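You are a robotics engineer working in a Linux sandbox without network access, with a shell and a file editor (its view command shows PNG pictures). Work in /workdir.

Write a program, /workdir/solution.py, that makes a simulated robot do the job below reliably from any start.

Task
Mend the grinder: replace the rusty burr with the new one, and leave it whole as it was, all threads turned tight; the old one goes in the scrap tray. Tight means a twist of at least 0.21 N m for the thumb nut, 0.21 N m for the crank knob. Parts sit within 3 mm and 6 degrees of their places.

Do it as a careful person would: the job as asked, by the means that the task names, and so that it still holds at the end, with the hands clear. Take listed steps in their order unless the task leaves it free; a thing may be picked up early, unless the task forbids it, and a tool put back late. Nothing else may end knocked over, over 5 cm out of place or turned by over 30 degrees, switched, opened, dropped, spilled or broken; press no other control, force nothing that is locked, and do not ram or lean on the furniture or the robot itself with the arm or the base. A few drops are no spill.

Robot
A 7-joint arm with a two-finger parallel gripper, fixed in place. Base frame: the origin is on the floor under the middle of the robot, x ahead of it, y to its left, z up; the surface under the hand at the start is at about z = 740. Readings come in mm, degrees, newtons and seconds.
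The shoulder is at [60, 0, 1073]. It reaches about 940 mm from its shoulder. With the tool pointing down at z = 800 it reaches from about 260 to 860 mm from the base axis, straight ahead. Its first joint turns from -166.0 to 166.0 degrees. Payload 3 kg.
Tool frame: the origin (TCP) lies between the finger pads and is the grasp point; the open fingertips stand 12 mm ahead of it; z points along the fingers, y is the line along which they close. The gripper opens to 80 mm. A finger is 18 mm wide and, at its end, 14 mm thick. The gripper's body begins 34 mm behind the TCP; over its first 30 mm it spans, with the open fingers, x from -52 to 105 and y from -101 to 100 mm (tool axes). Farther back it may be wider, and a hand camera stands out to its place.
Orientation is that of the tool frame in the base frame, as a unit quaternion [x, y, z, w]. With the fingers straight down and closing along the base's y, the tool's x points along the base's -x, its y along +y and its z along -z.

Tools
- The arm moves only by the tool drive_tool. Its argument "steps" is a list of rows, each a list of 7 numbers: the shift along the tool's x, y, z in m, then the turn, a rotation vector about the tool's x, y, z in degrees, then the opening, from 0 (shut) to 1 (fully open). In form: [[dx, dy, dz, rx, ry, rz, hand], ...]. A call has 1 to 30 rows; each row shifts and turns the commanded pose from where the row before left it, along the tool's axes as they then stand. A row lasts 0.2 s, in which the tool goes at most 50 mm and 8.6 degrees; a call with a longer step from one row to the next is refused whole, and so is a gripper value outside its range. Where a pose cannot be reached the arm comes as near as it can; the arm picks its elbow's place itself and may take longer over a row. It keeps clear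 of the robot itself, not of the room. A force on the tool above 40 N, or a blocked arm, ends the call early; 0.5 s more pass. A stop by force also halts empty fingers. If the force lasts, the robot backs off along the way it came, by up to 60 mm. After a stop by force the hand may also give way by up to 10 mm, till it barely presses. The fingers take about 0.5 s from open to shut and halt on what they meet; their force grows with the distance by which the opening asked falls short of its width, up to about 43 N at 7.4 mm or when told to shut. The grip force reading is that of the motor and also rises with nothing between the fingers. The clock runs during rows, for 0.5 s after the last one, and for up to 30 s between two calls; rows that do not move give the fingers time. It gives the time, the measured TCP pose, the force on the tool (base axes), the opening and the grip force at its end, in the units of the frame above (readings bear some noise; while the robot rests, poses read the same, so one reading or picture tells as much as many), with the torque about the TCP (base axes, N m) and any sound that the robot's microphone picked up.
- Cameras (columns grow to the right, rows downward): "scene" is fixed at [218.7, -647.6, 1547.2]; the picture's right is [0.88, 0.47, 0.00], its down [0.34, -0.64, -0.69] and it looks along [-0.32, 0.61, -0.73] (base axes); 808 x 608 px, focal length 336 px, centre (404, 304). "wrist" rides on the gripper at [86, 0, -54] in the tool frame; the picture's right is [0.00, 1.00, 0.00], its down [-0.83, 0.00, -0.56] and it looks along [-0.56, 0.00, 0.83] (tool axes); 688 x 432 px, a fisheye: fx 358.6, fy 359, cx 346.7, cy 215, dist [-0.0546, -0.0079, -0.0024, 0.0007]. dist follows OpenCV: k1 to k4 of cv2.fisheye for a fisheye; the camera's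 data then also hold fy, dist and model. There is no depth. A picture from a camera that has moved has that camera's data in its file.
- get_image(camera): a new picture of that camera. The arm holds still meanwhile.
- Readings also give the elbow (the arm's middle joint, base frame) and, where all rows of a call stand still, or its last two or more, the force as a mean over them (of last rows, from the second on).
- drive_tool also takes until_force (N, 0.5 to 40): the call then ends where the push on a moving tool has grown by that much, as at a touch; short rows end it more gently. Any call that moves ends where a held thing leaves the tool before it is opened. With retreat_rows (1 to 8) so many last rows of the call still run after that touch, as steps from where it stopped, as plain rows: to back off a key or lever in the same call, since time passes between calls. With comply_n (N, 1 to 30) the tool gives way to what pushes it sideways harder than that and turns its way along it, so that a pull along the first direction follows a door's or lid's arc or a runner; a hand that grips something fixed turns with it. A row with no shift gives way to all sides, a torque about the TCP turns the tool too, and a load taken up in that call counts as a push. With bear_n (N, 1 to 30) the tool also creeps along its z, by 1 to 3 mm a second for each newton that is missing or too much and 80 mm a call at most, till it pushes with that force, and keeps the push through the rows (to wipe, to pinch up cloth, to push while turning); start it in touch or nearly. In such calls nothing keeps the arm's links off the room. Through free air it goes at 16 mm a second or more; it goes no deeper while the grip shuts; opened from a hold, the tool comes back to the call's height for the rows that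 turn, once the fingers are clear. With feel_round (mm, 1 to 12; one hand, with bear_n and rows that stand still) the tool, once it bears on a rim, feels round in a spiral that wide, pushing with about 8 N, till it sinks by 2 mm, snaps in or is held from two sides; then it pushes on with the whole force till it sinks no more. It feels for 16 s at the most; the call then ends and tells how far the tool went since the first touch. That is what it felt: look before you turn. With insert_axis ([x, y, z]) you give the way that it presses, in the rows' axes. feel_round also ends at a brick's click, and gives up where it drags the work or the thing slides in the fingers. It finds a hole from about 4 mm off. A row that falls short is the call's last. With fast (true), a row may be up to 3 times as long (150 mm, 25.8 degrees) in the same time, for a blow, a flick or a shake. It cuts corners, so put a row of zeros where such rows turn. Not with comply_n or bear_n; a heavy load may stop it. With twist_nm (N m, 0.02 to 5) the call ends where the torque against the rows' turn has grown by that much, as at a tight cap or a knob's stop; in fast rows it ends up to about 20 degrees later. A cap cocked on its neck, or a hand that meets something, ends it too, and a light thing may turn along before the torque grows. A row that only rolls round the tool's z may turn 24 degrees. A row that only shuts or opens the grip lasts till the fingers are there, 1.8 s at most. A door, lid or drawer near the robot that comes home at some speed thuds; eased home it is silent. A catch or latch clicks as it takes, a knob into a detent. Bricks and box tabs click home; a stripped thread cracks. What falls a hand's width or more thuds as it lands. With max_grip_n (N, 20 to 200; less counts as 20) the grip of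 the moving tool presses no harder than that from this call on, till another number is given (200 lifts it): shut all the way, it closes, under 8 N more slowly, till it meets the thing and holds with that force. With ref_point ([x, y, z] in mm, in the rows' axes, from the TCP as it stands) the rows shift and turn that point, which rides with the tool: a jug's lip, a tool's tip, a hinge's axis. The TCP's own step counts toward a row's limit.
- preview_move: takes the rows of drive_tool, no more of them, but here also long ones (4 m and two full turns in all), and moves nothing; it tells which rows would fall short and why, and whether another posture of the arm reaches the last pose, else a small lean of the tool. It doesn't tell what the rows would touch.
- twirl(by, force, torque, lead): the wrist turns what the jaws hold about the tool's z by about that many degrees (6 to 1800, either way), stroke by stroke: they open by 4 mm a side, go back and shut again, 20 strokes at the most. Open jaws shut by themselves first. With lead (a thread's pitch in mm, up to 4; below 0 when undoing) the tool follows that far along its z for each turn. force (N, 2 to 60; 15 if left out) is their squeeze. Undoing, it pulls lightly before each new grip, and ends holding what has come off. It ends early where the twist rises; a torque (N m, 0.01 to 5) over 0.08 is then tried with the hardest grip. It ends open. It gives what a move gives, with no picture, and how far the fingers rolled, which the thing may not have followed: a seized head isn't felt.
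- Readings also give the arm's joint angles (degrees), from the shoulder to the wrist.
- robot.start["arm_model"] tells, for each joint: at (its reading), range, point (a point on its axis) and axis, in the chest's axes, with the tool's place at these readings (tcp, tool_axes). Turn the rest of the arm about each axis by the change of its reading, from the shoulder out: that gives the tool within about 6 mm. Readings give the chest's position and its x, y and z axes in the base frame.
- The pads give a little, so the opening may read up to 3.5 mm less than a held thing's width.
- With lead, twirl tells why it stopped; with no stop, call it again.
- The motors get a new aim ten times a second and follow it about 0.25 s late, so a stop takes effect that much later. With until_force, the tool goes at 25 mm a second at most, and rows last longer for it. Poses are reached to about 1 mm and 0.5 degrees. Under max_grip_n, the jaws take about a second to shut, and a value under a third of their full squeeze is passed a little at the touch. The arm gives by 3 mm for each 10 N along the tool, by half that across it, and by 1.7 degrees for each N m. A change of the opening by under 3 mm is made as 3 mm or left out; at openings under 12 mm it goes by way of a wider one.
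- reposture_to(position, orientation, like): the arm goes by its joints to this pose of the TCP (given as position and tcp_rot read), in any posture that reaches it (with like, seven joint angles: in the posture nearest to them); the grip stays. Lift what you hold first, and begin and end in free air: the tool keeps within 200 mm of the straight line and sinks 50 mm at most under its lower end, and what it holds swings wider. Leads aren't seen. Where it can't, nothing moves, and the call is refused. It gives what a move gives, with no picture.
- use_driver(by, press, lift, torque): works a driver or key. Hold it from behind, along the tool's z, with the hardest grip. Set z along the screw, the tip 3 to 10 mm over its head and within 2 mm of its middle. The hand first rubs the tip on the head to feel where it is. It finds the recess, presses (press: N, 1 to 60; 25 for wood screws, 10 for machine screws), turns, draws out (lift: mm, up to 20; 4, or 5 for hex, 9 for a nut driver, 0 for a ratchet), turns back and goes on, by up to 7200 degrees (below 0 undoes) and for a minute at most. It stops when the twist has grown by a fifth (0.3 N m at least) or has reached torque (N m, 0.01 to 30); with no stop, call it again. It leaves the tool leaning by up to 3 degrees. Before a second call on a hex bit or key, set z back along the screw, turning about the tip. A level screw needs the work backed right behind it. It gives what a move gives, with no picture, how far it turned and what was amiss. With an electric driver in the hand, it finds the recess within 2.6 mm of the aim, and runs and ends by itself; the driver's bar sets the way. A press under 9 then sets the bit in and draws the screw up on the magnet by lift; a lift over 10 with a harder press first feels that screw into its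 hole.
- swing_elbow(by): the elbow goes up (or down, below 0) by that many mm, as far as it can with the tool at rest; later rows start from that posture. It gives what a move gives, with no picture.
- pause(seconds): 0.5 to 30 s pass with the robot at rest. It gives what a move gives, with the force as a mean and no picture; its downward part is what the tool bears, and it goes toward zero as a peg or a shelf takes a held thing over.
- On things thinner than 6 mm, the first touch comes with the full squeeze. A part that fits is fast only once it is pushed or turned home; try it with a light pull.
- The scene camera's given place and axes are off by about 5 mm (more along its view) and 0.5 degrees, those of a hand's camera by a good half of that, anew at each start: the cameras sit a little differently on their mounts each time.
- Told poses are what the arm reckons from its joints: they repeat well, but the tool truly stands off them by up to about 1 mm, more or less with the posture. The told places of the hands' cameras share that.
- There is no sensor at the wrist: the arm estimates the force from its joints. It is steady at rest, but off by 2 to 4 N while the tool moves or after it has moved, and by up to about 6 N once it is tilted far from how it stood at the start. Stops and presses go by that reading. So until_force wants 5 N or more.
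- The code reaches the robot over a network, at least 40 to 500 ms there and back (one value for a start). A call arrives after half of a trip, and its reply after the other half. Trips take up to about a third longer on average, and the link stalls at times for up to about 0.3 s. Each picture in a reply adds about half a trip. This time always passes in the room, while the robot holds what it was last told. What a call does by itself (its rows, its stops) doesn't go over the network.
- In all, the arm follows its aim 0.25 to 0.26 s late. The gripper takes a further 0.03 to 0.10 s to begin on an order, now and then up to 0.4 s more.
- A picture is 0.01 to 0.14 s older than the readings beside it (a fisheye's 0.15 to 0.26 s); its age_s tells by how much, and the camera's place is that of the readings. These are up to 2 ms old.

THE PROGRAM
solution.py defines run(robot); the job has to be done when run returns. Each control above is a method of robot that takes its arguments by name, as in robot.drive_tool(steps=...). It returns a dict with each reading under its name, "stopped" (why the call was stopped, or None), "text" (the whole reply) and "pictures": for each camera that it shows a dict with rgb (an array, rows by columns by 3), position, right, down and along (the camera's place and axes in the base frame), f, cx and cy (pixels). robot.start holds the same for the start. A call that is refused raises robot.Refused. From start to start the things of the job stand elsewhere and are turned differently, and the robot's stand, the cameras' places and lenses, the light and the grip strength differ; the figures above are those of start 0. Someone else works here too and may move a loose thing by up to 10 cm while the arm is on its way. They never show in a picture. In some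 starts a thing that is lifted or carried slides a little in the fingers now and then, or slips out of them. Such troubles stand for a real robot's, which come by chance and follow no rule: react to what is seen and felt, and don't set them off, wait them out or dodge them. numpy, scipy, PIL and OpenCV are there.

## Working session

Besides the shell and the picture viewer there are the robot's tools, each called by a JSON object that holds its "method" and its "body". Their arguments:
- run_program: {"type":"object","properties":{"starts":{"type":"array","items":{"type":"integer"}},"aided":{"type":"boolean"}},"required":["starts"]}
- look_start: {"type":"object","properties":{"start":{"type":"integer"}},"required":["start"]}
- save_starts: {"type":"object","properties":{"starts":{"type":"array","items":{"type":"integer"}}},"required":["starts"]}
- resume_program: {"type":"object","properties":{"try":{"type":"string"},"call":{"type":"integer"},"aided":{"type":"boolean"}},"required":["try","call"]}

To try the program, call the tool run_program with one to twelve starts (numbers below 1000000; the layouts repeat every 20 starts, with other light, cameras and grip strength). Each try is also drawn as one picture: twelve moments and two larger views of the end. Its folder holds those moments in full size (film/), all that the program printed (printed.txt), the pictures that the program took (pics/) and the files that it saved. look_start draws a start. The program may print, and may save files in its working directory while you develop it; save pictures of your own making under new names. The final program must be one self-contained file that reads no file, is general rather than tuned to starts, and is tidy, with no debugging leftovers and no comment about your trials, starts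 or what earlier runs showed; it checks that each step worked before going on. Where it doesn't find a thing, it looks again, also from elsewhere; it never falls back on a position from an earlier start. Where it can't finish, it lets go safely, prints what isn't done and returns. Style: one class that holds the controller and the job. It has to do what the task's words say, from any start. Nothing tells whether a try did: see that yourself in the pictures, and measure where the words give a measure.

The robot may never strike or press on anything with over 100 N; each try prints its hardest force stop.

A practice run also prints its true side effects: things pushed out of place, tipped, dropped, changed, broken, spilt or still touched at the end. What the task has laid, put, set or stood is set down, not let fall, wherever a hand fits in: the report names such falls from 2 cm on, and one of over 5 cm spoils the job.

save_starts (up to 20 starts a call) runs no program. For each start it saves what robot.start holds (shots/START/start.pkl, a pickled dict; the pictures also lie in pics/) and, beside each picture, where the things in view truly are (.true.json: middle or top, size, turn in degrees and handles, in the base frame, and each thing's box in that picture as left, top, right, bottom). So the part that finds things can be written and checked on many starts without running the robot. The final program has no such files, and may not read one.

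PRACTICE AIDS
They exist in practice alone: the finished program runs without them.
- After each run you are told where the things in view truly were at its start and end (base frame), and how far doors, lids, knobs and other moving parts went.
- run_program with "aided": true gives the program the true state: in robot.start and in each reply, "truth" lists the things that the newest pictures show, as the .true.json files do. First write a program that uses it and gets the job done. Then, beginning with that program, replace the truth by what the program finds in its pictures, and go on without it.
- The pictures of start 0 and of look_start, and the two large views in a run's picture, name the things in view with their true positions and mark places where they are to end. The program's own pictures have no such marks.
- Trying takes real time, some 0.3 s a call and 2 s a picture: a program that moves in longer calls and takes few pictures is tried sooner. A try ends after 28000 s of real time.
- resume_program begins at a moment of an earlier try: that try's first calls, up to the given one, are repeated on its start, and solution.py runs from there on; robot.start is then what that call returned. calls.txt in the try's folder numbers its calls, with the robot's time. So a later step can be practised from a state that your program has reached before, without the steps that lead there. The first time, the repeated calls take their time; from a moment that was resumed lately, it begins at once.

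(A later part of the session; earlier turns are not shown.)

{"method": "run_program", "body": {"starts": [61,63,64,65,66,69,71,73,74,75,76,79]}}

```text
start 61: the program ran to its end; ended at 1592 s after 584 calls; force stops 0; side effects: none; picture: runs/033_start61/film.png
truly, at the start (base frame, mm): new burr middle [329.0, -315.0, 755.0], turned 147.0 degrees; ring burr middle [373.0, -444.0, 787.0], turned -135.0 degrees; grinder hopper middle [373.0, -444.0, 822.0], turned -135.0 degrees; bearing bridge middle [373.0, -444.0, 854.0], turned -135.0 degrees; grinder crank middle [401.0, -472.0, 890.0], turned -135.0 degrees; thumb nut middle [420.0, -397.0, 814.0], turned -135.0 degrees; thumb nut middle [327.0, -491.0, 814.0], turned -135.0 degrees; crank knob middle [373.0, -444.0, 884.0], turned -135.0 degrees; rusty burr middle [373.0, -444.0, 793.0], turned -135.0 degrees; scrap tray top [491.0, -238.0, 744.0], turned 112.0 degrees; scrap tray middle [491.0, -238.0, 752.0], turned -158.0 degrees
truly, at the end (base frame, mm): new burr middle [374.0, -444.0, 793.0], turned 135.0 degrees; ring burr middle [374.0, -445.0, 787.0], turned -135.0 degrees; grinder hopper middle [374.0, -445.0, 823.0], turned -135.0 degrees; bearing bridge middle [374.0, -444.0, 854.0], turned -136.0 degrees; grinder crank middle [400.0, -473.0, 890.0], turned -138.0 degrees; thumb nut middle [420.0, -397.0, 814.0], turned 70.0 degrees; thumb nut middle [327.0, -491.0, 814.0], turned 38.0 degrees; crank knob middle [373.0, -444.0, 884.0], turned -82.0 degrees; rusty burr middle [494.0, -237.0, 759.0], turned 163.0 degrees; scrap tray top [491.0, -238.0, 744.0], turned 112.0 degrees; scrap tray middle [491.0, -238.0, 752.0], turned -158.0 degrees; leaflet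 middle [666.0, -614.0, 873.0], turned -126.0 degrees
The grinder is mended.

start 63: the program ran to its end; ended at 1379 s after 579 calls; force stops 0; side effects: none; picture: runs/033_start63/film.png
truly, at the start (base frame, mm): new burr middle [673.0, 205.0, 755.0], turned 9.0 degrees; ring burr middle [585.0, 373.0, 787.0], turned -45.0 degrees; grinder hopper middle [585.0, 373.0, 822.0], turned -45.0 degrees; bearing bridge middle [585.0, 374.0, 854.0], turned -45.0 degrees; grinder crank middle [613.0, 401.0, 890.0], turned -45.0 degrees; thumb nut middle [539.0, 420.0, 814.0], turned -45.0 degrees; thumb nut middle [632.0, 327.0, 814.0], turned -45.0 degrees; crank knob middle [585.0, 373.0, 884.0], turned -45.0 degrees; scrap tray top [645.0, 526.0, 744.0], turned -60.0 degrees
truly, at the end (base frame, mm): new burr middle [586.0, 373.0, 793.0], turned -45.0 degrees; ring burr middle [585.0, 373.0, 787.0], turned -45.0 degrees; grinder hopper middle [586.0, 374.0, 823.0], turned -45.0 degrees; bearing bridge middle [586.0, 374.0, 854.0], turned -46.0 degrees; grinder crank middle [615.0, 400.0, 890.0], turned -49.0 degrees; thumb nut middle [539.0, 420.0, 814.0], turned 47.0 degrees; thumb nut middle [632.0, 327.0, 814.0], turned 100.0 degrees; crank knob middle [585.0, 373.0, 884.0], turned 140.0 degrees; rusty burr middle [646.0, 527.0, 759.0], turned -80.0 degrees; scrap tray top [645.0, 526.0, 744.0], turned -60.0 degrees; scrap tray middle [645.0, 526.0, 752.0], turned 30.0 degrees; leaflet middle [832.0, 629.0, 873.0], turned -45.0 degrees
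The grinder is mended.

start 64: the program ran to its end; ended at 1555 s after 587 calls; force stops 0; side effects: none; picture: runs/033_start64/film.png
truly, at the start (base frame, mm): new burr middle [761.0, 347.0, 755.0], turned 138.0 degrees; ring burr middle [585.0, 303.0, 787.0], turned -45.0 degrees; grinder hopper middle [585.0, 303.0, 822.0], turned -45.0 degrees; bearing bridge middle [585.0, 303.0, 854.0], turned -45.0 degrees; grinder crank middle [613.0, 331.0, 890.0], turned -45.0 degrees; thumb nut middle [539.0, 349.0, 814.0], turned -45.0 degrees; thumb nut middle [632.0, 256.0, 814.0], turned -45.0 degrees; crank knob middle [585.0, 303.0, 884.0], turned -45.0 degrees; scrap tray top [434.0, 441.0, 744.0], turned -171.0 degrees
truly, at the end (base frame, mm): new burr middle [585.0, 303.0, 793.0], turned 44.0 degrees; ring burr middle [586.0, 303.0, 787.0], turned -45.0 degrees; grinder hopper middle [586.0, 303.0, 822.0], turned -45.0 degrees; bearing bridge middle [586.0, 303.0, 854.0], turned -46.0 degrees; grinder crank middle [614.0, 330.0, 890.0], turned -47.0 degrees; thumb nut middle [539.0, 349.0, 814.0], turned 85.0 degrees; thumb nut middle [632.0, 256.0, 814.0], turned 148.0 degrees; crank knob middle [585.0, 303.0, 884.0], turned 135.0 degrees; rusty burr middle [435.0, 442.0, 759.0], turned -55.0 degrees; scrap tray top [434.0, 441.0, 744.0], turned -171.0 degrees; scrap tray middle [434.0, 441.0, 752.0], turned -81.0 degrees; leaflet middle [820.0, 537.0, 873.0], turned -52.0 degrees
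The grinder is mended.

start 65: the program ran to its end; ended at 1559 s after 629 calls; force stops 0; side effects: none; picture: runs/033_start65/film.png
truly, at the start (base frame, mm): new burr middle [392.0, -187.0, 755.0], turned 34.0 degrees; ring burr middle [578.0, -100.0, 787.0], turned -90.0 degrees; grinder hopper middle [578.0, -100.0, 822.0], turned -90.0 degrees; bearing bridge middle [578.0, -100.0, 854.0], turned -90.0 degrees; grinder crank middle [617.0, -100.0, 890.0], turned -90.0 degrees; thumb nut middle [578.0, -34.0, 814.0], turned -90.0 degrees; thumb nut middle [578.0, -166.0, 814.0], turned -90.0 degrees; crank knob middle [578.0, -100.0, 884.0], turned -90.0 degrees; scrap tray top [552.0, 211.0, 744.0], turned -167.0 degrees
truly, at the end (base frame, mm): new burr middle [578.0, -100.0, 793.0], turned -1.0 degrees; ring burr middle [578.0, -100.0, 787.0], turned -121.0 degrees; grinder hopper middle [579.0, -100.0, 823.0], turned -90.0 degrees; bearing bridge middle [579.0, -100.0, 854.0], turned 89.0 degrees; grinder crank middle [618.0, -102.0, 890.0], turned -93.0 degrees; thumb nut middle [578.0, -34.0, 814.0], turned 48.0 degrees; thumb nut middle [578.0, -166.0, 814.0], turned -132.0 degrees; crank knob middle [578.0, -100.0, 884.0], turned 73.0 degrees; rusty burr middle [552.0, 212.0, 759.0], turned -95.0 degrees; scrap tray top [552.0, 211.0, 744.0], turned -167.0 degrees; leaflet middle [869.0, 39.0, 873.0], turned -93.0 degrees; scrap tray middle [552.0, 211.0, 752.0], turned -77.0 degrees
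Trouble: the bridge slipped out of the fingers.
Trouble: the ring slipped out of the fingers.
Trouble: the rusty burr slipped out of the fingers.
The grinder is mended.

start 66: the program ran to its end; ended at 892 s after 343 calls; force stops 0; side effects: none; picture: runs/033_start66/film.png
truly, at the start (base frame, mm): new burr middle [715.0, 514.0, 755.0], turned -6.0 degrees; ring burr middle [585.0, 444.0, 787.0], turned -45.0 degrees; grinder hopper middle [585.0, 444.0, 822.0], turned -45.0 degrees; bearing bridge middle [586.0, 444.0, 854.0], turned -45.0 degrees; grinder crank middle [613.0, 472.0, 890.0], turned -45.0 degrees; thumb nut middle [539.0, 491.0, 814.0], turned -45.0 degrees; thumb nut middle [632.0, 397.0, 814.0], turned -45.0 degrees; crank knob middle [585.0, 444.0, 884.0], turned -45.0 degrees; scrap tray top [333.0, 605.0, 744.0], turned -144.0 degrees
truly, at the end (base frame, mm): new burr middle [232.0, 487.0, 755.0], turned -81.0 degrees; ring burr middle [756.0, 359.0, 753.0], turned -23.0 degrees; grinder hopper middle [486.0, 204.0, 762.0], turned -44.0 degrees; bearing bridge middle [585.0, 247.0, 749.0], turned -60.0 degrees; grinder crank middle [418.0, 440.0, 768.0], turned 18.0 degrees; thumb nut middle [317.0, 402.0, 747.0], turned 100.0 degrees; thumb nut middle [685.0, 289.0, 747.0], turned -31.0 degrees; crank knob middle [487.0, 317.0, 750.0], turned -48.0 degrees; rusty burr middle [643.0, 133.0, 755.0], turned -57.0 degrees; scrap tray top [333.0, 605.0, 744.0], turned -144.0 degrees; scrap tray middle [333.0, 605.0, 752.0], turned -54.0 degrees
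Trouble: the new burr is not where it was.
Trouble: the new burr is not where it was.
Trouble: the new burr is not where it was.
Trouble: the new burr is not where it was.
Trouble: the new burr is not where it was.
Trouble: the new burr is not where it was.
Not done: put on the new burr, put on the ring, put on the hopper, put on the left nut, put on the right nut, tighten the right nut, tighten the left nut, tighten the right nut, put on the bridge, put on the crank, put on the knob, tighten the knob, scrap the rusty burr, look over.

start 69: the program ran to its end; ended at 1819 s after 711 calls; force stops 0; side effects: none; picture: runs/033_start69/film.png
truly, at the start (base frame, mm): new burr middle [341.0, 651.0, 755.0], turned 160.0 degrees; ring burr middle [200.0, 578.0, 787.0], turned 0.0 degrees; grinder hopper middle [200.0, 578.0, 822.0], turned 0.0 degrees; bearing bridge middle [200.0, 578.0, 854.0], turned 0.0 degrees; grinder crank middle [200.0, 617.0, 890.0], turned 0.0 degrees; thumb nut middle [134.0, 578.0, 814.0], turned 0.0 degrees; thumb nut middle [266.0, 578.0, 814.0], turned 0.0 degrees; crank knob middle [200.0, 578.0, 884.0], turned 0.0 degrees; scrap tray top [21.0, 649.0, 744.0], turned -115.0 degrees; scrap tray middle [21.0, 649.0, 752.0], turned -25.0 degrees
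truly, at the end (base frame, mm): new burr middle [200.0, 578.0, 793.0], turned 89.0 degrees; ring burr middle [200.0, 579.0, 787.0], turned -1.0 degrees; grinder hopper middle [200.0, 579.0, 823.0], turned 0.0 degrees; bearing bridge middle [200.0, 578.0, 854.0], turned -1.0 degrees; grinder crank middle [202.0, 618.0, 890.0], turned -3.0 degrees; thumb nut middle [134.0, 578.0, 814.0], turned 82.0 degrees; thumb nut middle [266.0, 578.0, 813.0], turned 95.0 degrees; crank knob middle [200.0, 578.0, 884.0], turned 177.0 degrees; rusty burr middle [21.0, 651.0, 759.0], turned 5.0 degrees; scrap tray top [21.0, 650.0, 744.0], turned -115.0 degrees; scrap tray middle [21.0, 650.0, 752.0], turned -25.0 degrees; leaflet middle [83.0, 886.0, 873.0], turned -3.0 degrees
Trouble: the new burr slipped out of the fingers.
Trouble: the left nut slipped out of the fingers.
Trouble: the left nut slipped out of the fingers.
Trouble: row 1 steps farther than a row can; nothing moved.
Trouble: the hand fell short of its goal.
Trouble: the right nut is not where it was.
The grinder is mended.

start 71: the program ran to its end; ended at 832 s after 313 calls; force stops 0; side effects: none; picture: runs/033_start71/film.png
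truly, at the start (base frame, mm): new burr middle [792.0, 258.0, 755.0], turned 52.0 degrees; ring burr middle [515.0, 373.0, 787.0], turned -45.0 degrees; grinder hopper middle [515.0, 373.0, 822.0], turned -45.0 degrees; bearing bridge middle [515.0, 373.0, 854.0], turned -45.0 degrees; grinder crank middle [543.0, 401.0, 890.0], turned -45.0 degrees; thumb nut middle [468.0, 420.0, 814.0], turned -45.0 degrees; thumb nut middle [561.0, 327.0, 814.0], turned -45.0 degrees; crank knob middle [515.0, 373.0, 884.0], turned -45.0 degrees; scrap tray top [325.0, 569.0, 744.0], turned -169.0 degrees; scrap tray middle [325.0, 569.0, 752.0], turned -79.0 degrees
truly, at the end (base frame, mm): new burr middle [792.0, 258.0, 755.0], turned 52.0 degrees; ring burr middle [699.0, 416.0, 753.0], turned -36.0 degrees; grinder hopper middle [614.0, 76.0, 762.0], turned -16.0 degrees; bearing bridge middle [360.0, 331.0, 749.0], turned -36.0 degrees; grinder crank middle [453.0, 230.0, 768.0], turned -115.0 degrees; thumb nut middle [345.0, 430.0, 747.0], turned -155.0 degrees; thumb nut middle [670.0, 274.0, 747.0], turned -30.0 degrees; crank knob middle [587.0, 190.0, 750.0], turned -55.0 degrees; rusty burr middle [232.0, 402.0, 755.0], turned 17.0 degrees; scrap tray top [325.0, 569.0, 744.0], turned -169.0 degrees
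Trouble: the new burr is not where it was.
Trouble: the new burr is not where it was.
Trouble: the new burr is not where it was.
Trouble: the new burr is not where it was.
Trouble: the new burr is not where it was.
Trouble: the new burr is not where it was.
Not done: put on the new burr, put on the ring, put on the hopper, put on the left nut, put on the right nut, tighten the right nut, tighten the left nut, tighten the right nut, put on the bridge, put on the crank, put on the knob, tighten the knob, scrap the rusty burr, look over.

start 73: the program ran to its end; ended at 876 s after 314 calls; force stops 0; side effects: none; picture: runs/033_start73/film.png
truly, at the start (base frame, mm): new burr middle [231.0, 820.0, 755.0], turned 149.0 degrees; ring burr middle [200.0, 678.0, 787.0], turned 0.0 degrees; grinder hopper middle [200.0, 678.0, 822.0], turned 0.0 degrees; bearing bridge middle [200.0, 678.0, 854.0], turned 0.0 degrees; grinder crank middle [200.0, 717.0, 890.0], turned 0.0 degrees; thumb nut middle [134.0, 678.0, 814.0], turned 0.0 degrees; thumb nut middle [266.0, 678.0, 814.0], turned 0.0 degrees; crank knob middle [200.0, 678.0, 884.0], turned 0.0 degrees; scrap tray top [-3.0, 724.0, 744.0], turned -51.0 degrees; scrap tray middle [-3.0, 724.0, 752.0], turned 39.0 degrees
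truly, at the end (base frame, mm): new burr middle [139.0, 438.0, 755.0], turned 144.0 degrees; ring burr middle [41.0, 458.0, 753.0], turned 29.0 degrees; grinder hopper middle [300.0, 438.0, 762.0], turned -3.0 degrees; bearing bridge middle [340.0, 538.0, 749.0], turned -16.0 degrees; grinder crank middle [88.0, 562.0, 768.0], turned 54.0 degrees; thumb nut middle [-40.0, 539.0, 747.0], turned 33.0 degrees; thumb nut middle [380.0, 639.0, 747.0], turned 14.0 degrees; crank knob middle [220.0, 518.0, 750.0], turned -5.0 degrees; rusty burr middle [460.0, 558.0, 755.0], turned -9.0 degrees; scrap tray top [-3.0, 724.0, 744.0], turned -51.0 degrees
Trouble: the hand fell short of its goal.
Trouble: the hand fell short of its goal.
Trouble: the hand has no room to take the new burr up.
Trouble: the new burr is not where it was.
Trouble: the new burr is not where it was.
Trouble: the new burr is not where it was.
Not done: put on the new burr, put on the ring, put on the hopper, put on the left nut, put on the right nut, tighten the right nut, tighten the left nut, tighten the right nut, put on the bridge, put on the crank, put on the knob, tighten the knob, scrap the rusty burr, look over.

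start 74: the program ran to its end; ended at 1452 s after 593 calls; force stops 0; side effects: none; picture: runs/033_start74/film.png
truly, at the start (base frame, mm): new burr middle [511.0, 553.0, 755.0], turned -108.0 degrees; ring burr middle [550.0, 409.0, 787.0], turned -45.0 degrees; grinder hopper middle [550.0, 409.0, 822.0], turned -45.0 degrees; bearing bridge middle [550.0, 409.0, 854.0], turned -45.0 degrees; grinder crank middle [578.0, 437.0, 890.0], turned -45.0 degrees; thumb nut middle [503.0, 455.0, 814.0], turned -45.0 degrees; thumb nut middle [597.0, 362.0, 814.0], turned -45.0 degrees; crank knob middle [550.0, 409.0, 884.0], turned -45.0 degrees; rusty burr middle [550.0, 409.0, 793.0], turned -45.0 degrees; scrap tray top [269.0, 518.0, 744.0], turned -168.0 degrees; scrap tray middle [269.0, 518.0, 752.0], turned -78.0 degrees
truly, at the end (base frame, mm): new burr middle [550.0, 409.0, 793.0], turned 135.0 degrees; ring burr middle [550.0, 409.0, 787.0], turned -44.0 degrees; grinder hopper middle [551.0, 409.0, 822.0], turned -45.0 degrees; bearing bridge middle [551.0, 409.0, 854.0], turned -47.0 degrees; grinder crank middle [578.0, 436.0, 890.0], turned -46.0 degrees; thumb nut middle [503.0, 455.0, 814.0], turned 146.0 degrees; thumb nut middle [597.0, 362.0, 814.0], turned 178.0 degrees; crank knob middle [550.0, 409.0, 884.0], turned 178.0 degrees; rusty burr middle [269.0, 519.0, 759.0], turned -83.0 degrees; scrap tray top [269.0, 518.0, 744.0], turned -168.0 degrees; leaflet middle [737.0, 671.0, 873.0], turned -36.0 degrees; scrap tray middle [269.0, 518.0, 752.0], turned -78.0 degrees
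The grinder is mended.

start 75: the program ran to its end; ended at 972 s after 364 calls; force stops 0; side effects: none; picture: runs/033_start75/film.png
truly, at the start (base frame, mm): new burr middle [486.0, 157.0, 755.0], turned 170.0 degrees; ring burr middle [515.0, 373.0, 787.0], turned -45.0 degrees; grinder hopper middle [515.0, 373.0, 822.0], turned -45.0 degrees; bearing bridge middle [515.0, 373.0, 854.0], turned -45.0 degrees; grinder crank middle [543.0, 401.0, 890.0], turned -45.0 degrees; thumb nut middle [468.0, 420.0, 814.0], turned -45.0 degrees; thumb nut middle [561.0, 327.0, 814.0], turned -45.0 degrees; crank knob middle [515.0, 373.0, 884.0], turned -45.0 degrees; scrap tray top [270.0, 544.0, 744.0], turned -156.0 degrees
truly, at the end (base frame, mm): new burr middle [472.0, 161.0, 755.0], turned 125.0 degrees; ring burr middle [741.0, 204.0, 753.0], turned -33.0 degrees; grinder hopper middle [629.0, 90.0, 762.0], turned -15.0 degrees; bearing bridge middle [317.0, 374.0, 749.0], turned -29.0 degrees; grinder crank middle [425.0, 260.0, 768.0], turned -110.0 degrees; thumb nut middle [685.0, 288.0, 747.0], turned 113.0 degrees; thumb nut middle [430.0, 542.0, 747.0], turned -147.0 degrees; crank knob middle [600.0, 204.0, 750.0], turned 70.0 degrees; rusty burr middle [461.0, 638.0, 755.0], turned -10.0 degrees; scrap tray top [270.0, 544.0, 744.0], turned -156.0 degrees
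Trouble: the right nut slipped out of the fingers.
Trouble: the rusty burr slipped out of the fingers.
Trouble: the new burr is not where it was.
Trouble: the new burr is not where it was.
Trouble: the new burr is not where it was.
Trouble: the new burr is not where it was.
Trouble: the new burr is not where it was.
Trouble: the new burr is not where it was.
Not done: put on the new burr, put on the ring, put on the hopper, put on the left nut, put on the right nut, tighten the right nut, tighten the left nut, tighten the right nut, put on the bridge, put on the crank, put on the knob, tighten the knob, scrap the rusty burr, look over.

start 76: the program ran to its end; ended at 1419 s after 581 calls; force stops 0; side effects: none; picture: runs/033_start76/film.png
truly, at the start (base frame, mm): new burr middle [719.0, 386.0, 755.0], turned -63.0 degrees; ring burr middle [515.0, 515.0, 787.0], turned -45.0 degrees; grinder hopper middle [515.0, 515.0, 822.0], turned -45.0 degrees; bearing bridge middle [515.0, 515.0, 854.0], turned -45.0 degrees; grinder crank middle [543.0, 543.0, 890.0], turned -45.0 degrees; thumb nut middle [468.0, 561.0, 814.0], turned -45.0 degrees; thumb nut middle [561.0, 468.0, 814.0], turned -45.0 degrees; crank knob middle [515.0, 515.0, 884.0], turned -45.0 degrees; rusty burr middle [515.0, 515.0, 793.0], turned -45.0 degrees; scrap tray top [388.0, 619.0, 744.0], turned 138.0 degrees; scrap tray middle [388.0, 619.0, 752.0], turned -132.0 degrees
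truly, at the end (base frame, mm): new burr middle [515.0, 515.0, 793.0], turned -45.0 degrees; ring burr middle [515.0, 515.0, 787.0], turned -44.0 degrees; grinder hopper middle [516.0, 514.0, 822.0], turned -45.0 degrees; bearing bridge middle [515.0, 515.0, 854.0], turned -46.0 degrees; grinder crank middle [544.0, 541.0, 890.0], turned -48.0 degrees; thumb nut middle [468.0, 561.0, 814.0], turned 59.0 degrees; thumb nut middle [561.0, 468.0, 814.0], turned 116.0 degrees; crank knob middle [515.0, 515.0, 884.0], turned 164.0 degrees; rusty burr middle [389.0, 620.0, 759.0], turned -103.0 degrees; scrap tray top [389.0, 620.0, 744.0], turned 138.0 degrees; scrap tray middle [389.0, 620.0, 752.0], turned -132.0 degrees; leaflet middle [824.0, 665.0, 873.0], turned -39.0 degrees
The grinder is mended.

start 79: the program ran to its end; ended at 1567 s after 571 calls; force stops 0; side effects: none; picture: runs/033_start79/film.png
truly, at the start (base frame, mm): new burr middle [635.0, -363.0, 755.0], turned 127.0 degrees; ring burr middle [578.0, -150.0, 787.0], turned -90.0 degrees; grinder hopper middle [578.0, -150.0, 822.0], turned -90.0 degrees; bearing bridge middle [578.0, -150.0, 854.0], turned -90.0 degrees; grinder crank middle [617.0, -150.0, 890.0], turned -90.0 degrees; thumb nut middle [578.0, -84.0, 814.0], turned -90.0 degrees; thumb nut middle [578.0, -216.0, 814.0], turned -90.0 degrees; crank knob middle [578.0, -150.0, 884.0], turned -90.0 degrees; scrap tray top [596.0, 126.0, 744.0], turned -146.0 degrees
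truly, at the end (base frame, mm): new burr middle [578.0, -151.0, 793.0], turned 90.0 degrees; ring burr middle [578.0, -150.0, 787.0], turned -90.0 degrees; grinder hopper middle [579.0, -150.0, 822.0], turned -90.0 degrees; bearing bridge middle [578.0, -151.0, 854.0], turned -92.0 degrees; grinder crank middle [617.0, -152.0, 890.0], turned -93.0 degrees; thumb nut middle [578.0, -84.0, 814.0], turned -63.0 degrees; thumb nut middle [578.0, -216.0, 814.0], turned -141.0 degrees; crank knob middle [578.0, -150.0, 884.0], turned -157.0 degrees; rusty burr middle [598.0, 127.0, 759.0], turned -94.0 degrees; scrap tray top [597.0, 126.0, 744.0], turned -146.0 degrees; leaflet middle [885.0, -104.0, 873.0], turned -79.0 degrees; scrap tray middle [597.0, 126.0, 752.0], turned -56.0 degrees
The grinder is mended.
```

```bash
cd /workdir; for s in 66 71 73 75; do echo "--- $s"; grep -n -A28 "persist put_on new burr" runs/033_start$s/log.txt | cut -c1-200; done; ls runs/033_start71 runs/033_start71/pics | head -20
```

```text
--- 66
73:== persist put_on new burr #223 t=564 cpu=34
74-  #227 confirm new burr True [0.69 0.7  0.71 0.71 0.7  0.7  0.71 0.72 0.7 ] [ 42. 142.  -0.] 
75-  #229 press 0.2 [-0.26 -0.08] [0.7, 0.6, -0.6] 
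76-  #231 confirm new burr True [0.64 0.63 0.63 0.62 0.62 0.62 0.63 0.63 0.53] [ 42. 141.  -0.] 
77-  #233 closed 22.9 44.1 [833.  38. 772. 377.  15.] [  17.   83.   47.   45.  -51.   52. -184.]
78-  #236 hold [0.  0.1 0.3 0. ] 0.57 w 23.0 
79-  #238 press 1.4 [-0.13  0.02] [-1.6, 0.2, 2.3] foot -0.6
80-  #241 confirm new burr True [0.63 0.63 0.64 0.64 0.64 0.64 0.63 0.64 0.65] [-280. -220.   -0.] 
81-  #244 confirm new burr True [0.58 0.59 0.59 0.57 0.59 0.58 0.59 0.59 0.58] [-281. -220.   -0.] 
82-  #246 press 0.3 [-0.28 -0.68] [1.1, -0.5, 0.1] 
83-  #248 confirm new burr False [0.5  0.51 0.51 0.51 0.51 0.51 0.51 0.51 0.4 ] [-281. -220.   -0.] 
84-!! Trouble: the new burr is not where it was.
85-== recover new burr #248 t=626 cpu=39
86-== hunt new burr #249 t=629 cpu=39
87-  #254 swing [63.4, 1.4, 9.8, 114.0, -0.3, 64.8, 28.3]
88-  spot new burr True [0.7  0.7  0.3  0.29 0.29 0.28] 
89-  #263 confirm new burr True [0.59 0.59 0.59 0.59 0.6  0.6  0.59 0.59 0.59] [-280. -220.   -0.] 
90-  #265 press 0.4 [-0.17  0.2 ] [-0.4, -1.0, -0.2] 
91-  #267 confirm new burr False [0.51 0.52 0.52 0.52 0.52 0.52 0.52 0.51 0.41] [-280. -220.   -0.] 
92-!! Trouble: the new burr is not where it was.
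93-== recover new burr #267 t=680 cpu=47
94-== hunt new burr #268 t=683 cpu=47
95-  spot new burr True [0.68 0.68 0.29 0.29 0.28 0.27] 
96-  #280 confirm new burr True [0.6  0.61 0.61 0.61 0.59 0.61 0.61 0.59 0.61] [-280. -220.   -0.] 
97-  #282 press 0.2 [ 0.04 -0.3 ] [-0.7, -0.7, 0.7] 
98-  #284 confirm new burr False [0.52 0.54 0.53 0.53 0.52 0.54 0.53 0.54 0.43] [-280. -220.   -0.] 
99-!! Trouble: the new burr is not where it was.
100-== recover new burr #284 t=728 cpu=54
101-== hunt new burr #285 t=730 cpu=54
--- 71
73:== persist put_on new burr #224 t=577 cpu=32
74-  #227 confirm new burr True [0.57 0.57 0.58 0.57 0.57 0.57 0.58 0.57 0.57] [278. 114.   0.] 
75-  #229 press 0.2 [0.18 0.73] [-0.8, 0.5, 0.9] 
76-  #231 confirm new burr False [0.46 0.45 0.46 0.46 0.45 0.46 0.45 0.45 0.34] [278. 114.   0.] 
77-!! Trouble: the new burr is not where it was.
78-== recover new burr #231 t=592 cpu=34
79-== hunt new burr #232 t=594 cpu=34
80-  spot new burr True [0.72 0.72 0.33 0.32 0.3  0.26] 
81-  #243 confirm new burr True [0.57 0.56 0.58 0.57 0.57 0.58 0.57 0.56 0.57] [278. 114.   0.] 
82-  #245 press -0.0 [-0.29 -0.01] [-0.4, 0.9, 1.4] 
83-  #247 confirm new burr False [0.48 0.48 0.48 0.48 0.47 0.48 0.49 0.48 0.37] [278. 114.   0.] 
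84-!! Trouble: the new burr is not where it was.
85-== recover new burr #247 t=640 cpu=42
86-== hunt new burr #248 t=642 cpu=42
87-  spot new burr True [0.73 0.73 0.32 0.28 0.27 0.27] 
88-  #259 confirm new burr True [0.56 0.56 0.57 0.57 0.56 0.55 0.56 0.56 0.56] [278. 114.   0.] 
89-  #261 press -0.4 [-0.25  0.81] [-1.1, 2.6, 1.9] 
90-  #263 confirm new burr False [0.44 0.44 0.45 0.45 0.44 0.44 0.45 0.44 0.32] [278. 114.   0.] 
91-!! Trouble: the new burr is not where it was.
92-== recover new burr #263 t=688 cpu=49
93-== hunt new burr #264 t=690 cpu=49
94-  spot new burr True [0.74 0.73 0.31 0.31 0.3  0.3 ] 
95-  #275 confirm new burr True [0.54 0.54 0.55 0.55 0.56 0.55 0.54 0.55 0.56] [278. 115.   0.] 
96-  #277 press -0.3 [ 0.29 -0.02] [-1.3, 1.4, 0.5] 
97-  #279 confirm new burr False [0.48 0.48 0.48 0.48 0.43 0.48 0.48 0.47 0.39] [278. 115.   0.] 
98-!! Trouble: the new burr is not where it was.
99-== recover new burr #279 t=735 cpu=56
100-== hunt new burr #280 t=737 cpu=56
101-  spot new burr True [0.73 0.73 0.32 0.32 0.3  0.28] 
--- 73
72:== persist put_on new burr #217 t=607 cpu=32
73-!! Trouble: the hand fell short of its goal.
74-== recover new burr #220 t=612 cpu=32
75-== hunt new burr #221 t=614 cpu=32
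76-!! Trouble: the hand fell short of its goal.
77-== recover new burr #223 t=616 cpu=32
78-== hunt new burr #224 t=617 cpu=32
79-  #226 swing [49.0, 1.3, 7.1, 114.0, -0.2, 64.8, 50.1]
80-  spot new burr True [0.61 0.59 0.59 0.57 0.56 0.56] 
81-== rescue new burr #235 t=648 cpu=34
82-!! Trouble: the hand has no room to take the new burr up.
83-== recover new burr #235 t=648 cpu=34
84-== hunt new burr #236 t=651 cpu=34
85-  spot new burr True [0.8  0.79 0.4  0.39 0.38 0.38] 
86-  #247 confirm new burr True [0.74 0.74 0.74 0.73 0.74 0.73 0.73 0.74 0.74] [ 30. 142.  -0.] 
87-  #249 press 0.1 [ 0.24 -0.37] [-0.2, 0.7, -0.7] 
88-  #251 confirm new burr True [0.73 0.73 0.75 0.73 0.74 0.73 0.73 0.74 0.72] [ 30. 142.  -0.] 
89-  #253 closed 23.4 36.8 [837.  78. 772. 229. -27.] [ 63.  77.  24.  48.  -1.  42. -60.]
90-  #256 hold [ 0.  -0.3 -0.5  0. ] 0.66 w 23.4 
91-  #258 press 2.5 [-0.44  0.08] [0.8, -1.5, 5.7] foot 0.5
92-  #261 confirm new burr True [0.72 0.74 0.75 0.74 0.75 0.75 0.73 0.75 0.73] [ -61. -240.    0.] 
93-  #263 swing [73.2, 1.3, 6.5, 114.2, 0.0, 64.4, -41.4]
94-  #266 confirm new burr True [0.61 0.64 0.61 0.63 0.64 0.63 0.63 0.61 0.63] [ -61. -240.    0.] 
95-  #268 press 0.7 [ 0.52 -0.65] [-0.9, -0.2, -1.1] 
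96-  #270 confirm new burr False [0.55 0.56 0.55 0.56 0.53 0.53 0.55 0.55 0.44] [ -61. -240.    0.] 
97-!! Trouble: the new burr is not where it was.
98-== recover new burr #270 t=741 cpu=44
99-== hunt new burr #271 t=743 cpu=44
100-  spot new burr False [0.35 0.35 0.3  0.3  0.29 0.29] 
--- 75
81:== persist put_on new burr #247 t=645 cpu=37
82-  #250 confirm new burr True [0.61 0.59 0.62 0.58 0.6  0.6  0.6  0.61 0.62] [ 132. -173.   -0.] 
83-  #252 press 0.2 [ 0.1  -0.53] [0.7, 0.0, 0.7] 
84-  #254 confirm new burr True [0.61 0.6  0.61 0.6  0.6  0.61 0.6  0.6  0.61] [ 132. -173.    0.] 
85-  #256 closed 23.0 37.4 [454.  20. 772. 122.  -0.] [ 28.  22.  -6. 144.   9.  14.  51.]
86-  #258 hold [ 0.   0.3 -0.1  0. ] 0.62 w 23.0 
87-  #260 press 2.1 [ 0.37 -0.12] [-0.3, -1.4, 2.3] foot 0.1
88-  #263 confirm new burr True [0.69 0.69 0.69 0.69 0.69 0.69 0.69 0.7  0.69] [ 120. -180.   -0.] 
89-  #266 confirm new burr True [0.57 0.55 0.58 0.59 0.57 0.57 0.59 0.58 0.58] [ 120. -181.   -0.] 
90-  #268 press 0.3 [-0.22  0.14] [0.5, -2.7, -0.6] 
91-  #270 confirm new burr False [0.5  0.49 0.5  0.5  0.5  0.49 0.5  0.49 0.38] [ 120. -181.   -0.] 
92-!! Trouble: the new burr is not where it was.
93-== recover new burr #270 t=694 cpu=42
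94-== hunt new burr #271 t=696 cpu=42
95-  spot new burr True [0.7  0.69 0.31 0.3  0.3  0.29] 
96-  #283 confirm new burr True [0.58 0.58 0.57 0.58 0.59 0.57 0.59 0.58 0.59] [ 120. -180.   -0.] 
97-  #285 press -0.1 [-0.12  0.33] [1.2, -2.1, -1.3] 
98-  #287 confirm new burr False [0.5  0.5  0.5  0.5  0.5  0.5  0.5  0.5  0.38] [ 120. -180.   -0.] 
99-!! Trouble: the new burr is not where it was.
100-== recover new burr #287 t=744 cpu=50
101-== hunt new burr #288 t=746 cpu=50
102-  #297 swing [32.3, 1.2, -10.8, 114.2, 0.4, 64.4, -20.3]
103-  spot new burr True [0.67 0.67 0.31 0.3  0.27 0.27] 
104-  #303 confirm new burr True [0.61 0.6  0.61 0.6  0.62 0.61 0.61 0.6  0.61] [ 120. -180.   -0.] 
105-  #305 press 0.3 [-0.01 -0.12] [1.8, -2.4, -0.5] 
106-  #307 confirm new burr False [0.51 0.52 0.52 0.52 0.52 0.52 0.52 0.52 0.38] [ 120. -180.   -0.] 
107-!! Trouble: the new burr is not where it was.
108-== recover new burr #307 t=801 cpu=57
109-== hunt new burr #308 t=803 cpu=57
runs/033_start71:
calls.txt
film
film.png
joints.txt
log.txt
pics
printed.txt
rec.pkl
solution.py

runs/033_start71/pics:
000_scene.json
000_scene.png
000_wrist.json
000_wrist.png
002_wrist.json
002_wrist.png
005_wrist.json
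005_wrist.png
```

```bash
cd /workdir && cat dev/rec.py; for s in 61 63 64 65 69 74 76 79; do grep "confirm new burr\|confirm rusty" runs/033_start$s/log.txt | cut -c1-200; done
```

```text
__name__='x'
exec(open('/workdir/dev/bundle.py').read())
for f in ('e_arm','f_job'): exec(open(f'/workdir/src/{f}.py').read())
_C={}
def recs(run):
    if run not in _C:
        a,b=run.split('.'); _C[run]=pickle.load(open(f'/workdir/runs/{int(a):03d}_start{b}/rec.pkl','rb'))
    return _C[run]
def state(run,n):
    R=recs(run); r=[x for x in R['rec'] if x['n']==n][0]; a,b=run.split('.')
    fs=sorted(glob.glob(f'/workdir/runs/{int(a):03d}_start{b}/pics/*_wrist.png'),key=lambda f:int(f.split('/')[-1].split('_')[0])); f=fs[len(fs)-len(R['rec'])+[x['n'] for x in R['rec']].index(n)][:-4]
    d=json.load(open(f+'.json')); d['rgb']=cv2.imread(f+'.png')[:,:,::-1].copy()
    m=Mender.__new__(Mender); last=R['rec'][-1]
    m.__dict__.update(tool=r['tool'],aim=r['tool'],mount=last['mount'],at=dict(r['at']),grinder=last['grinder'],holding=r['holding'],held=r['held'],bare=R['bare'],backdrop=R['backdrop'],bench_hue=R['hue'],shoulder=R['shoulder'],reading=dict(width=r['width']),truth=r['truth'])
    if not m.at: m.at={k:m.seat(k) for k in STRIP}
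    return m,develop(d,m.mount,r['tool'],r['width'])
TN = {'knob': 'crank knob', 'crank': 'grinder crank', 'bridge': 'bearing bridge', 'right nut': 'thumb nut', 'left nut': 'thumb nut', 'hopper': 'grinder hopper', 'ring': 'ring burr', 'tray': 'scrap tray'}
def partfit(solids,bores,plain,items,reach=5):
    shape,names=tagged(solids,bores,plain=plain); n=len(names); pl=shape._replace(edges=shape.edges[:,:9])
    H=np.zeros((2*n,2*n)); b=np.zeros(2*n); W=np.zeros(n); N=np.zeros(n); res=[]
    for s,fr,slack,others in items:
        if len(seen_full(s,shape,fr))<30: continue
        slack=np.array(slack); F=refine([s],pl,fr,slack,others); e=seen_full(s,shape,F)
        for o,p in others: e=e[~hidden(s,apply(F,e[:,:3]),o,p,0.6)]
        if len(e)<20: continue
        mt=match_edges(s,e[:,:6],F,reach)
        err=lambda fr,dd=0: ((project(s,apply(fr,e[:,:3]+dd))-mt[1])*mt[2]).sum(1)
        r=err(F); w=np.sqrt(mt[3]/(1+(r/(reach/3))**2)); A=np.array([(err(F@pose(*0.01*np.eye(6)[i]))-r)/0.01 for i in range(6)]).T*w[:,None]
        g=e[:,9].astype(int); B=np.zeros((len(e),2*n)); k=np.arange(len(e))
        for j,dd in enumerate((e[:,10:13],np.array([0,0,1.]))): B[k,2*g+j]=(err(F,0.01*dd)-r)/0.01*w
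        P=np.linalg.inv(A.T@A+np.diag(1/slack**2)); H+=B.T@B-B.T@A@P@A.T@B; b+=B.T@(r*w)-B.T@A@P@(A.T@(r*w)+between(fr,F)/slack**2)
        np.add.at(W,g,w*w); np.add.at(N,g,1); res.append((s,pl,F,others,between(fr,F)))
    x=-np.linalg.solve(H+0.5*np.eye(2*n),b)
    for i,nm in enumerate(names):
        if N[i]>0: print('%-40s n%5d sure %.2f'%(nm,N[i],W[i]/N[i]),x[2*i:2*i+2])
    return res
def views(runs,names,maxd=260,held=True):
    out=[]
    for run in runs:
        prev=None
        for r in recs(run)['rec']:
            for name in names:
                if name not in r['at']: continue
                h=r['holding']==name
                F=r['tool']@r['held'] if h else r['at'][name]
                ts=r['truth'].get(TN.get(name,name),[])
                if not ts or np.linalg.norm(apply(r['tool'],[86,0,-55])-F[:3,3])>maxd: continue
                t=min(ts,key=lambda t:np.linalg.norm(F[:3,3]-t['centre']))
                if t['tilt']>0 or (h and not held): continue
                m,s=state(run,r['n']); F=pose(*F[:3,3],rz=yaw_of(F))
                out.append((s,F,[2,2,.5,.1,.1,4 if PARTS[name].period else .001],m.things(name)))
    return out
  #225 confirm rusty burr True [0.77 0.77 0.77 0.78 0.77 0.77 0.77 0.78 0.77] [301. -79.  -0.] 
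  #227 confirm new burr True [0.64 0.64 0.65 0.64 0.63 0.63 0.64 0.65 0.64] [ -60. -122.   -0.] 
  #231 confirm new burr True [0.58 0.57 0.57 0.58 0.57 0.58 0.57 0.58 0.48] [ -60. -122.   -0.] 
  #560 confirm rusty burr True [0.76 0.76 0.75 0.76 0.76 0.76 0.77 0.77 0.76] [301. -80.  -0.] 
  #564 confirm rusty burr True [0.74 0.74 0.74 0.74 0.75 0.74 0.75 0.74 0.74] [301. -79.  -0.] 
  #576 confirm rusty burr True [0.73 0.73 0.75 0.71 0.73 0.75 0.72 0.73 0.75] [-231.  -62.    4.] 
  #224 confirm rusty burr True [0.88 0.88 0.88 0.88 0.88 0.88 0.88 0.88 0.88] [ -60. -240.   -0.] 
  #226 confirm new burr True [0.69 0.7  0.7  0.69 0.7  0.69 0.7  0.7  0.69] [181. -57.  -0.] 
  #230 confirm new burr True [0.64 0.65 0.65 0.65 0.65 0.65 0.65 0.65 0.57] [181. -57.  -0.] 
  #556 confirm rusty burr True [0.81 0.82 0.82 0.82 0.82 0.81 0.82 0.81 0.82] [ -60. -239.   -0.] 
  #560 confirm rusty burr True [0.82 0.82 0.82 0.82 0.82 0.82 0.82 0.82 0.79] [ -60. -239.   -0.] 
  #571 confirm rusty burr True [0.77 0.8  0.81 0.79 0.77 0.81 0.81 0.79 0.81] [-66. 151.   4.] 
  #221 confirm rusty burr True [0.84 0.84 0.84 0.84 0.84 0.84 0.84 0.84 0.84] [-159.  140.    0.] 
  #224 confirm new burr True [0.73 0.72 0.72 0.73 0.73 0.71 0.72 0.72 0.72] [ 93. 156.  -0.] 
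  #228 confirm new burr True [0.74 0.73 0.73 0.74 0.75 0.73 0.73 0.73 0.71] [ 93. 156.   0.] 
  #237 confirm new burr True [0.73 0.73 0.73 0.73 0.72 0.73 0.73 0.73 0.74] [300. -60.  -0.] 
  #239 confirm new burr True [0.67 0.66 0.66 0.66 0.66 0.66 0.66 0.66 0.66] [300. -61.  -0.] 
  #243 confirm new burr True [0.63 0.64 0.64 0.64 0.64 0.64 0.64 0.64 0.58] [300. -61.  -0.] 
  #564 confirm rusty burr True [0.87 0.87 0.87 0.87 0.87 0.87 0.87 0.87 0.87] [-159.  140.    0.] 
  #568 confirm rusty burr True [0.88 0.88 0.88 0.88 0.88 0.88 0.88 0.88 0.86] [-160.  140.    0.] 
  #579 confirm rusty burr True [0.78 0.78 0.78 0.78 0.77 0.77 0.78 0.78 0.78] [-205.   -8.    4.] 
  #229 confirm rusty burr True [0.84 0.84 0.83 0.84 0.84 0.84 0.84 0.84 0.83] [-180. -139.   -0.] 
  #231 confirm new burr True [0.65 0.67 0.65 0.65 0.66 0.65 0.67 0.65 0.66] [  87. -186.   -0.] 
  #235 confirm new burr True [0.61 0.61 0.61 0.61 0.6  0.61 0.61 0.61 0.52] [  87. -186.   -0.] 
  #587 confirm rusty burr True [0.84 0.84 0.85 0.84 0.84 0.85 0.84 0.85 0.85] [-180. -140.   -0.] 
  #591 confirm rusty burr True [0.86 0.85 0.86 0.86 0.86 0.86 0.86 0.86 0.84] [-180. -140.   -0.] 
  #607 confirm rusty burr True [0.85 0.86 0.85 0.85 0.86 0.85 0.86 0.85 0.85] [-180. -102.   -0.] 
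  #611 confirm rusty burr True [0.87 0.88 0.88 0.88 0.87 0.88 0.88 0.88 0.86] [-180. -102.   -0.] 
  #622 confirm rusty burr True [0.82 0.8  0.81 0.8  0.8  0.81 0.8  0.8  0.81] [-312.  -26.    4.] 
  #224 confirm rusty burr True [0.81 0.81 0.81 0.82 0.81 0.81 0.81 0.82 0.81] [-160. -200.   -0.] 
  #226 confirm new burr True [0.56 0.56 0.56 0.56 0.56 0.56 0.58 0.56 0.56] [141.  74.  -0.] 
  #230 confirm new burr True [0.55 0.55 0.55 0.54 0.54 0.55 0.55 0.55 0.51] [141.  73.  -0.] 
  #245 confirm new burr True [0.62 0.62 0.62 0.62 0.61 0.62 0.62 0.62 0.62] [147.  90.  -0.] 
  #249 confirm new burr True [0.59 0.59 0.59 0.6  0.59 0.59 0.59 0.59 0.53] [147.  90.   0.] 
  #686 confirm rusty burr True [0.72 0.72 0.72 0.71 0.72 0.73 0.73 0.72 0.72] [-160. -200.   -0.] 
  #690 confirm rusty burr True [0.75 0.73 0.75 0.75 0.75 0.75 0.73 0.74 0.77] [-160. -200.    0.] 
  #701 confirm rusty burr True [0.68 0.68 0.68 0.66 0.68 0.68 0.68 0.66 0.67] [-179.   72.    4.] 
  #223 confirm rusty burr True [0.76 0.77 0.78 0.78 0.78 0.77 0.78 0.77 0.78] [-260.   60.   -0.] 
  #225 confirm new burr True [0.57 0.56 0.58 0.57 0.52 0.56 0.56 0.56 0.56] [-130.   74.   -0.] 
  #229 confirm new burr True [0.59 0.59 0.6  0.6  0.58 0.6  0.59 0.59 0.67] [-130.   74.    0.] 
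  #239 confirm new burr True [0.69 0.7  0.71 0.69 0.72 0.71 0.71 0.69 0.71] [281.  20.  -0.] 
  #242 confirm new burr True [0.6  0.62 0.6  0.61 0.61 0.6  0.6  0.62 0.6 ] [281.  20.  -0.] 
  #246 confirm new burr True [0.56 0.58 0.57 0.56 0.56 0.57 0.57 0.57 0.49] [281.  20.   0.] 
  #570 confirm rusty burr True [0.71 0.72 0.72 0.71 0.72 0.72 0.72 0.72 0.73] [-260.   60.   -0.] 
  #574 confirm rusty burr True [0.76 0.77 0.76 0.77 0.76 0.77 0.76 0.76 0.77] [-260.   60.   -0.] 
  #585 confirm rusty burr True [0.77 0.78 0.78 0.76 0.76 0.78 0.78 0.78 0.78] [-277. -121.    4.] 
  #225 confirm rusty burr True [0.84 0.84 0.84 0.84 0.84 0.84 0.84 0.84 0.84] [ -39. -239.   -0.] 
  #227 confirm new burr True [0.51 0.5  0.52 0.51 0.52 0.52 0.52 0.52 0.52] [236.  53.   0.] 
  #231 confirm new burr True [0.52 0.52 0.52 0.53 0.52 0.52 0.52 0.52 0.51] [236.  53.   0.] 
  #558 confirm rusty burr True [0.8 0.8 0.8 0.8 0.8 0.8 0.8 0.8 0.8] [ -40. -239.   -0.] 
  #562 confirm rusty burr True [0.8  0.79 0.8  0.8  0.8  0.8  0.8  0.79 0.76] [ -40. -239.   -0.] 
  #573 confirm rusty burr True [0.74 0.77 0.76 0.75 0.75 0.76 0.77 0.75 0.77] [-163.  -15.    4.] 
  #217 confirm rusty burr True [0.81 0.81 0.82 0.81 0.81 0.81 0.81 0.82 0.82] [ 260. -140.   -0.] 
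  #219 confirm new burr True [0.68 0.68 0.69 0.68 0.68 0.68 0.68 0.67 0.68] [214.  57.  -0.] 
  #223 confirm new burr True [0.65 0.66 0.66 0.66 0.65 0.66 0.66 0.66 0.6 ] [214.  57.  -0.] 
  #548 confirm rusty burr True [0.82 0.82 0.82 0.8  0.81 0.82 0.82 0.81 0.82] [ 260. -139.   -0.] 
  #552 confirm rusty burr True [0.81 0.8  0.8  0.8  0.81 0.8  0.8  0.8  0.76] [ 260. -139.    0.] 
  #564 confirm rusty burr True [0.75 0.76 0.76 0.76 0.77 0.76 0.76 0.76 0.77] [-277.   20.    4.] 
```

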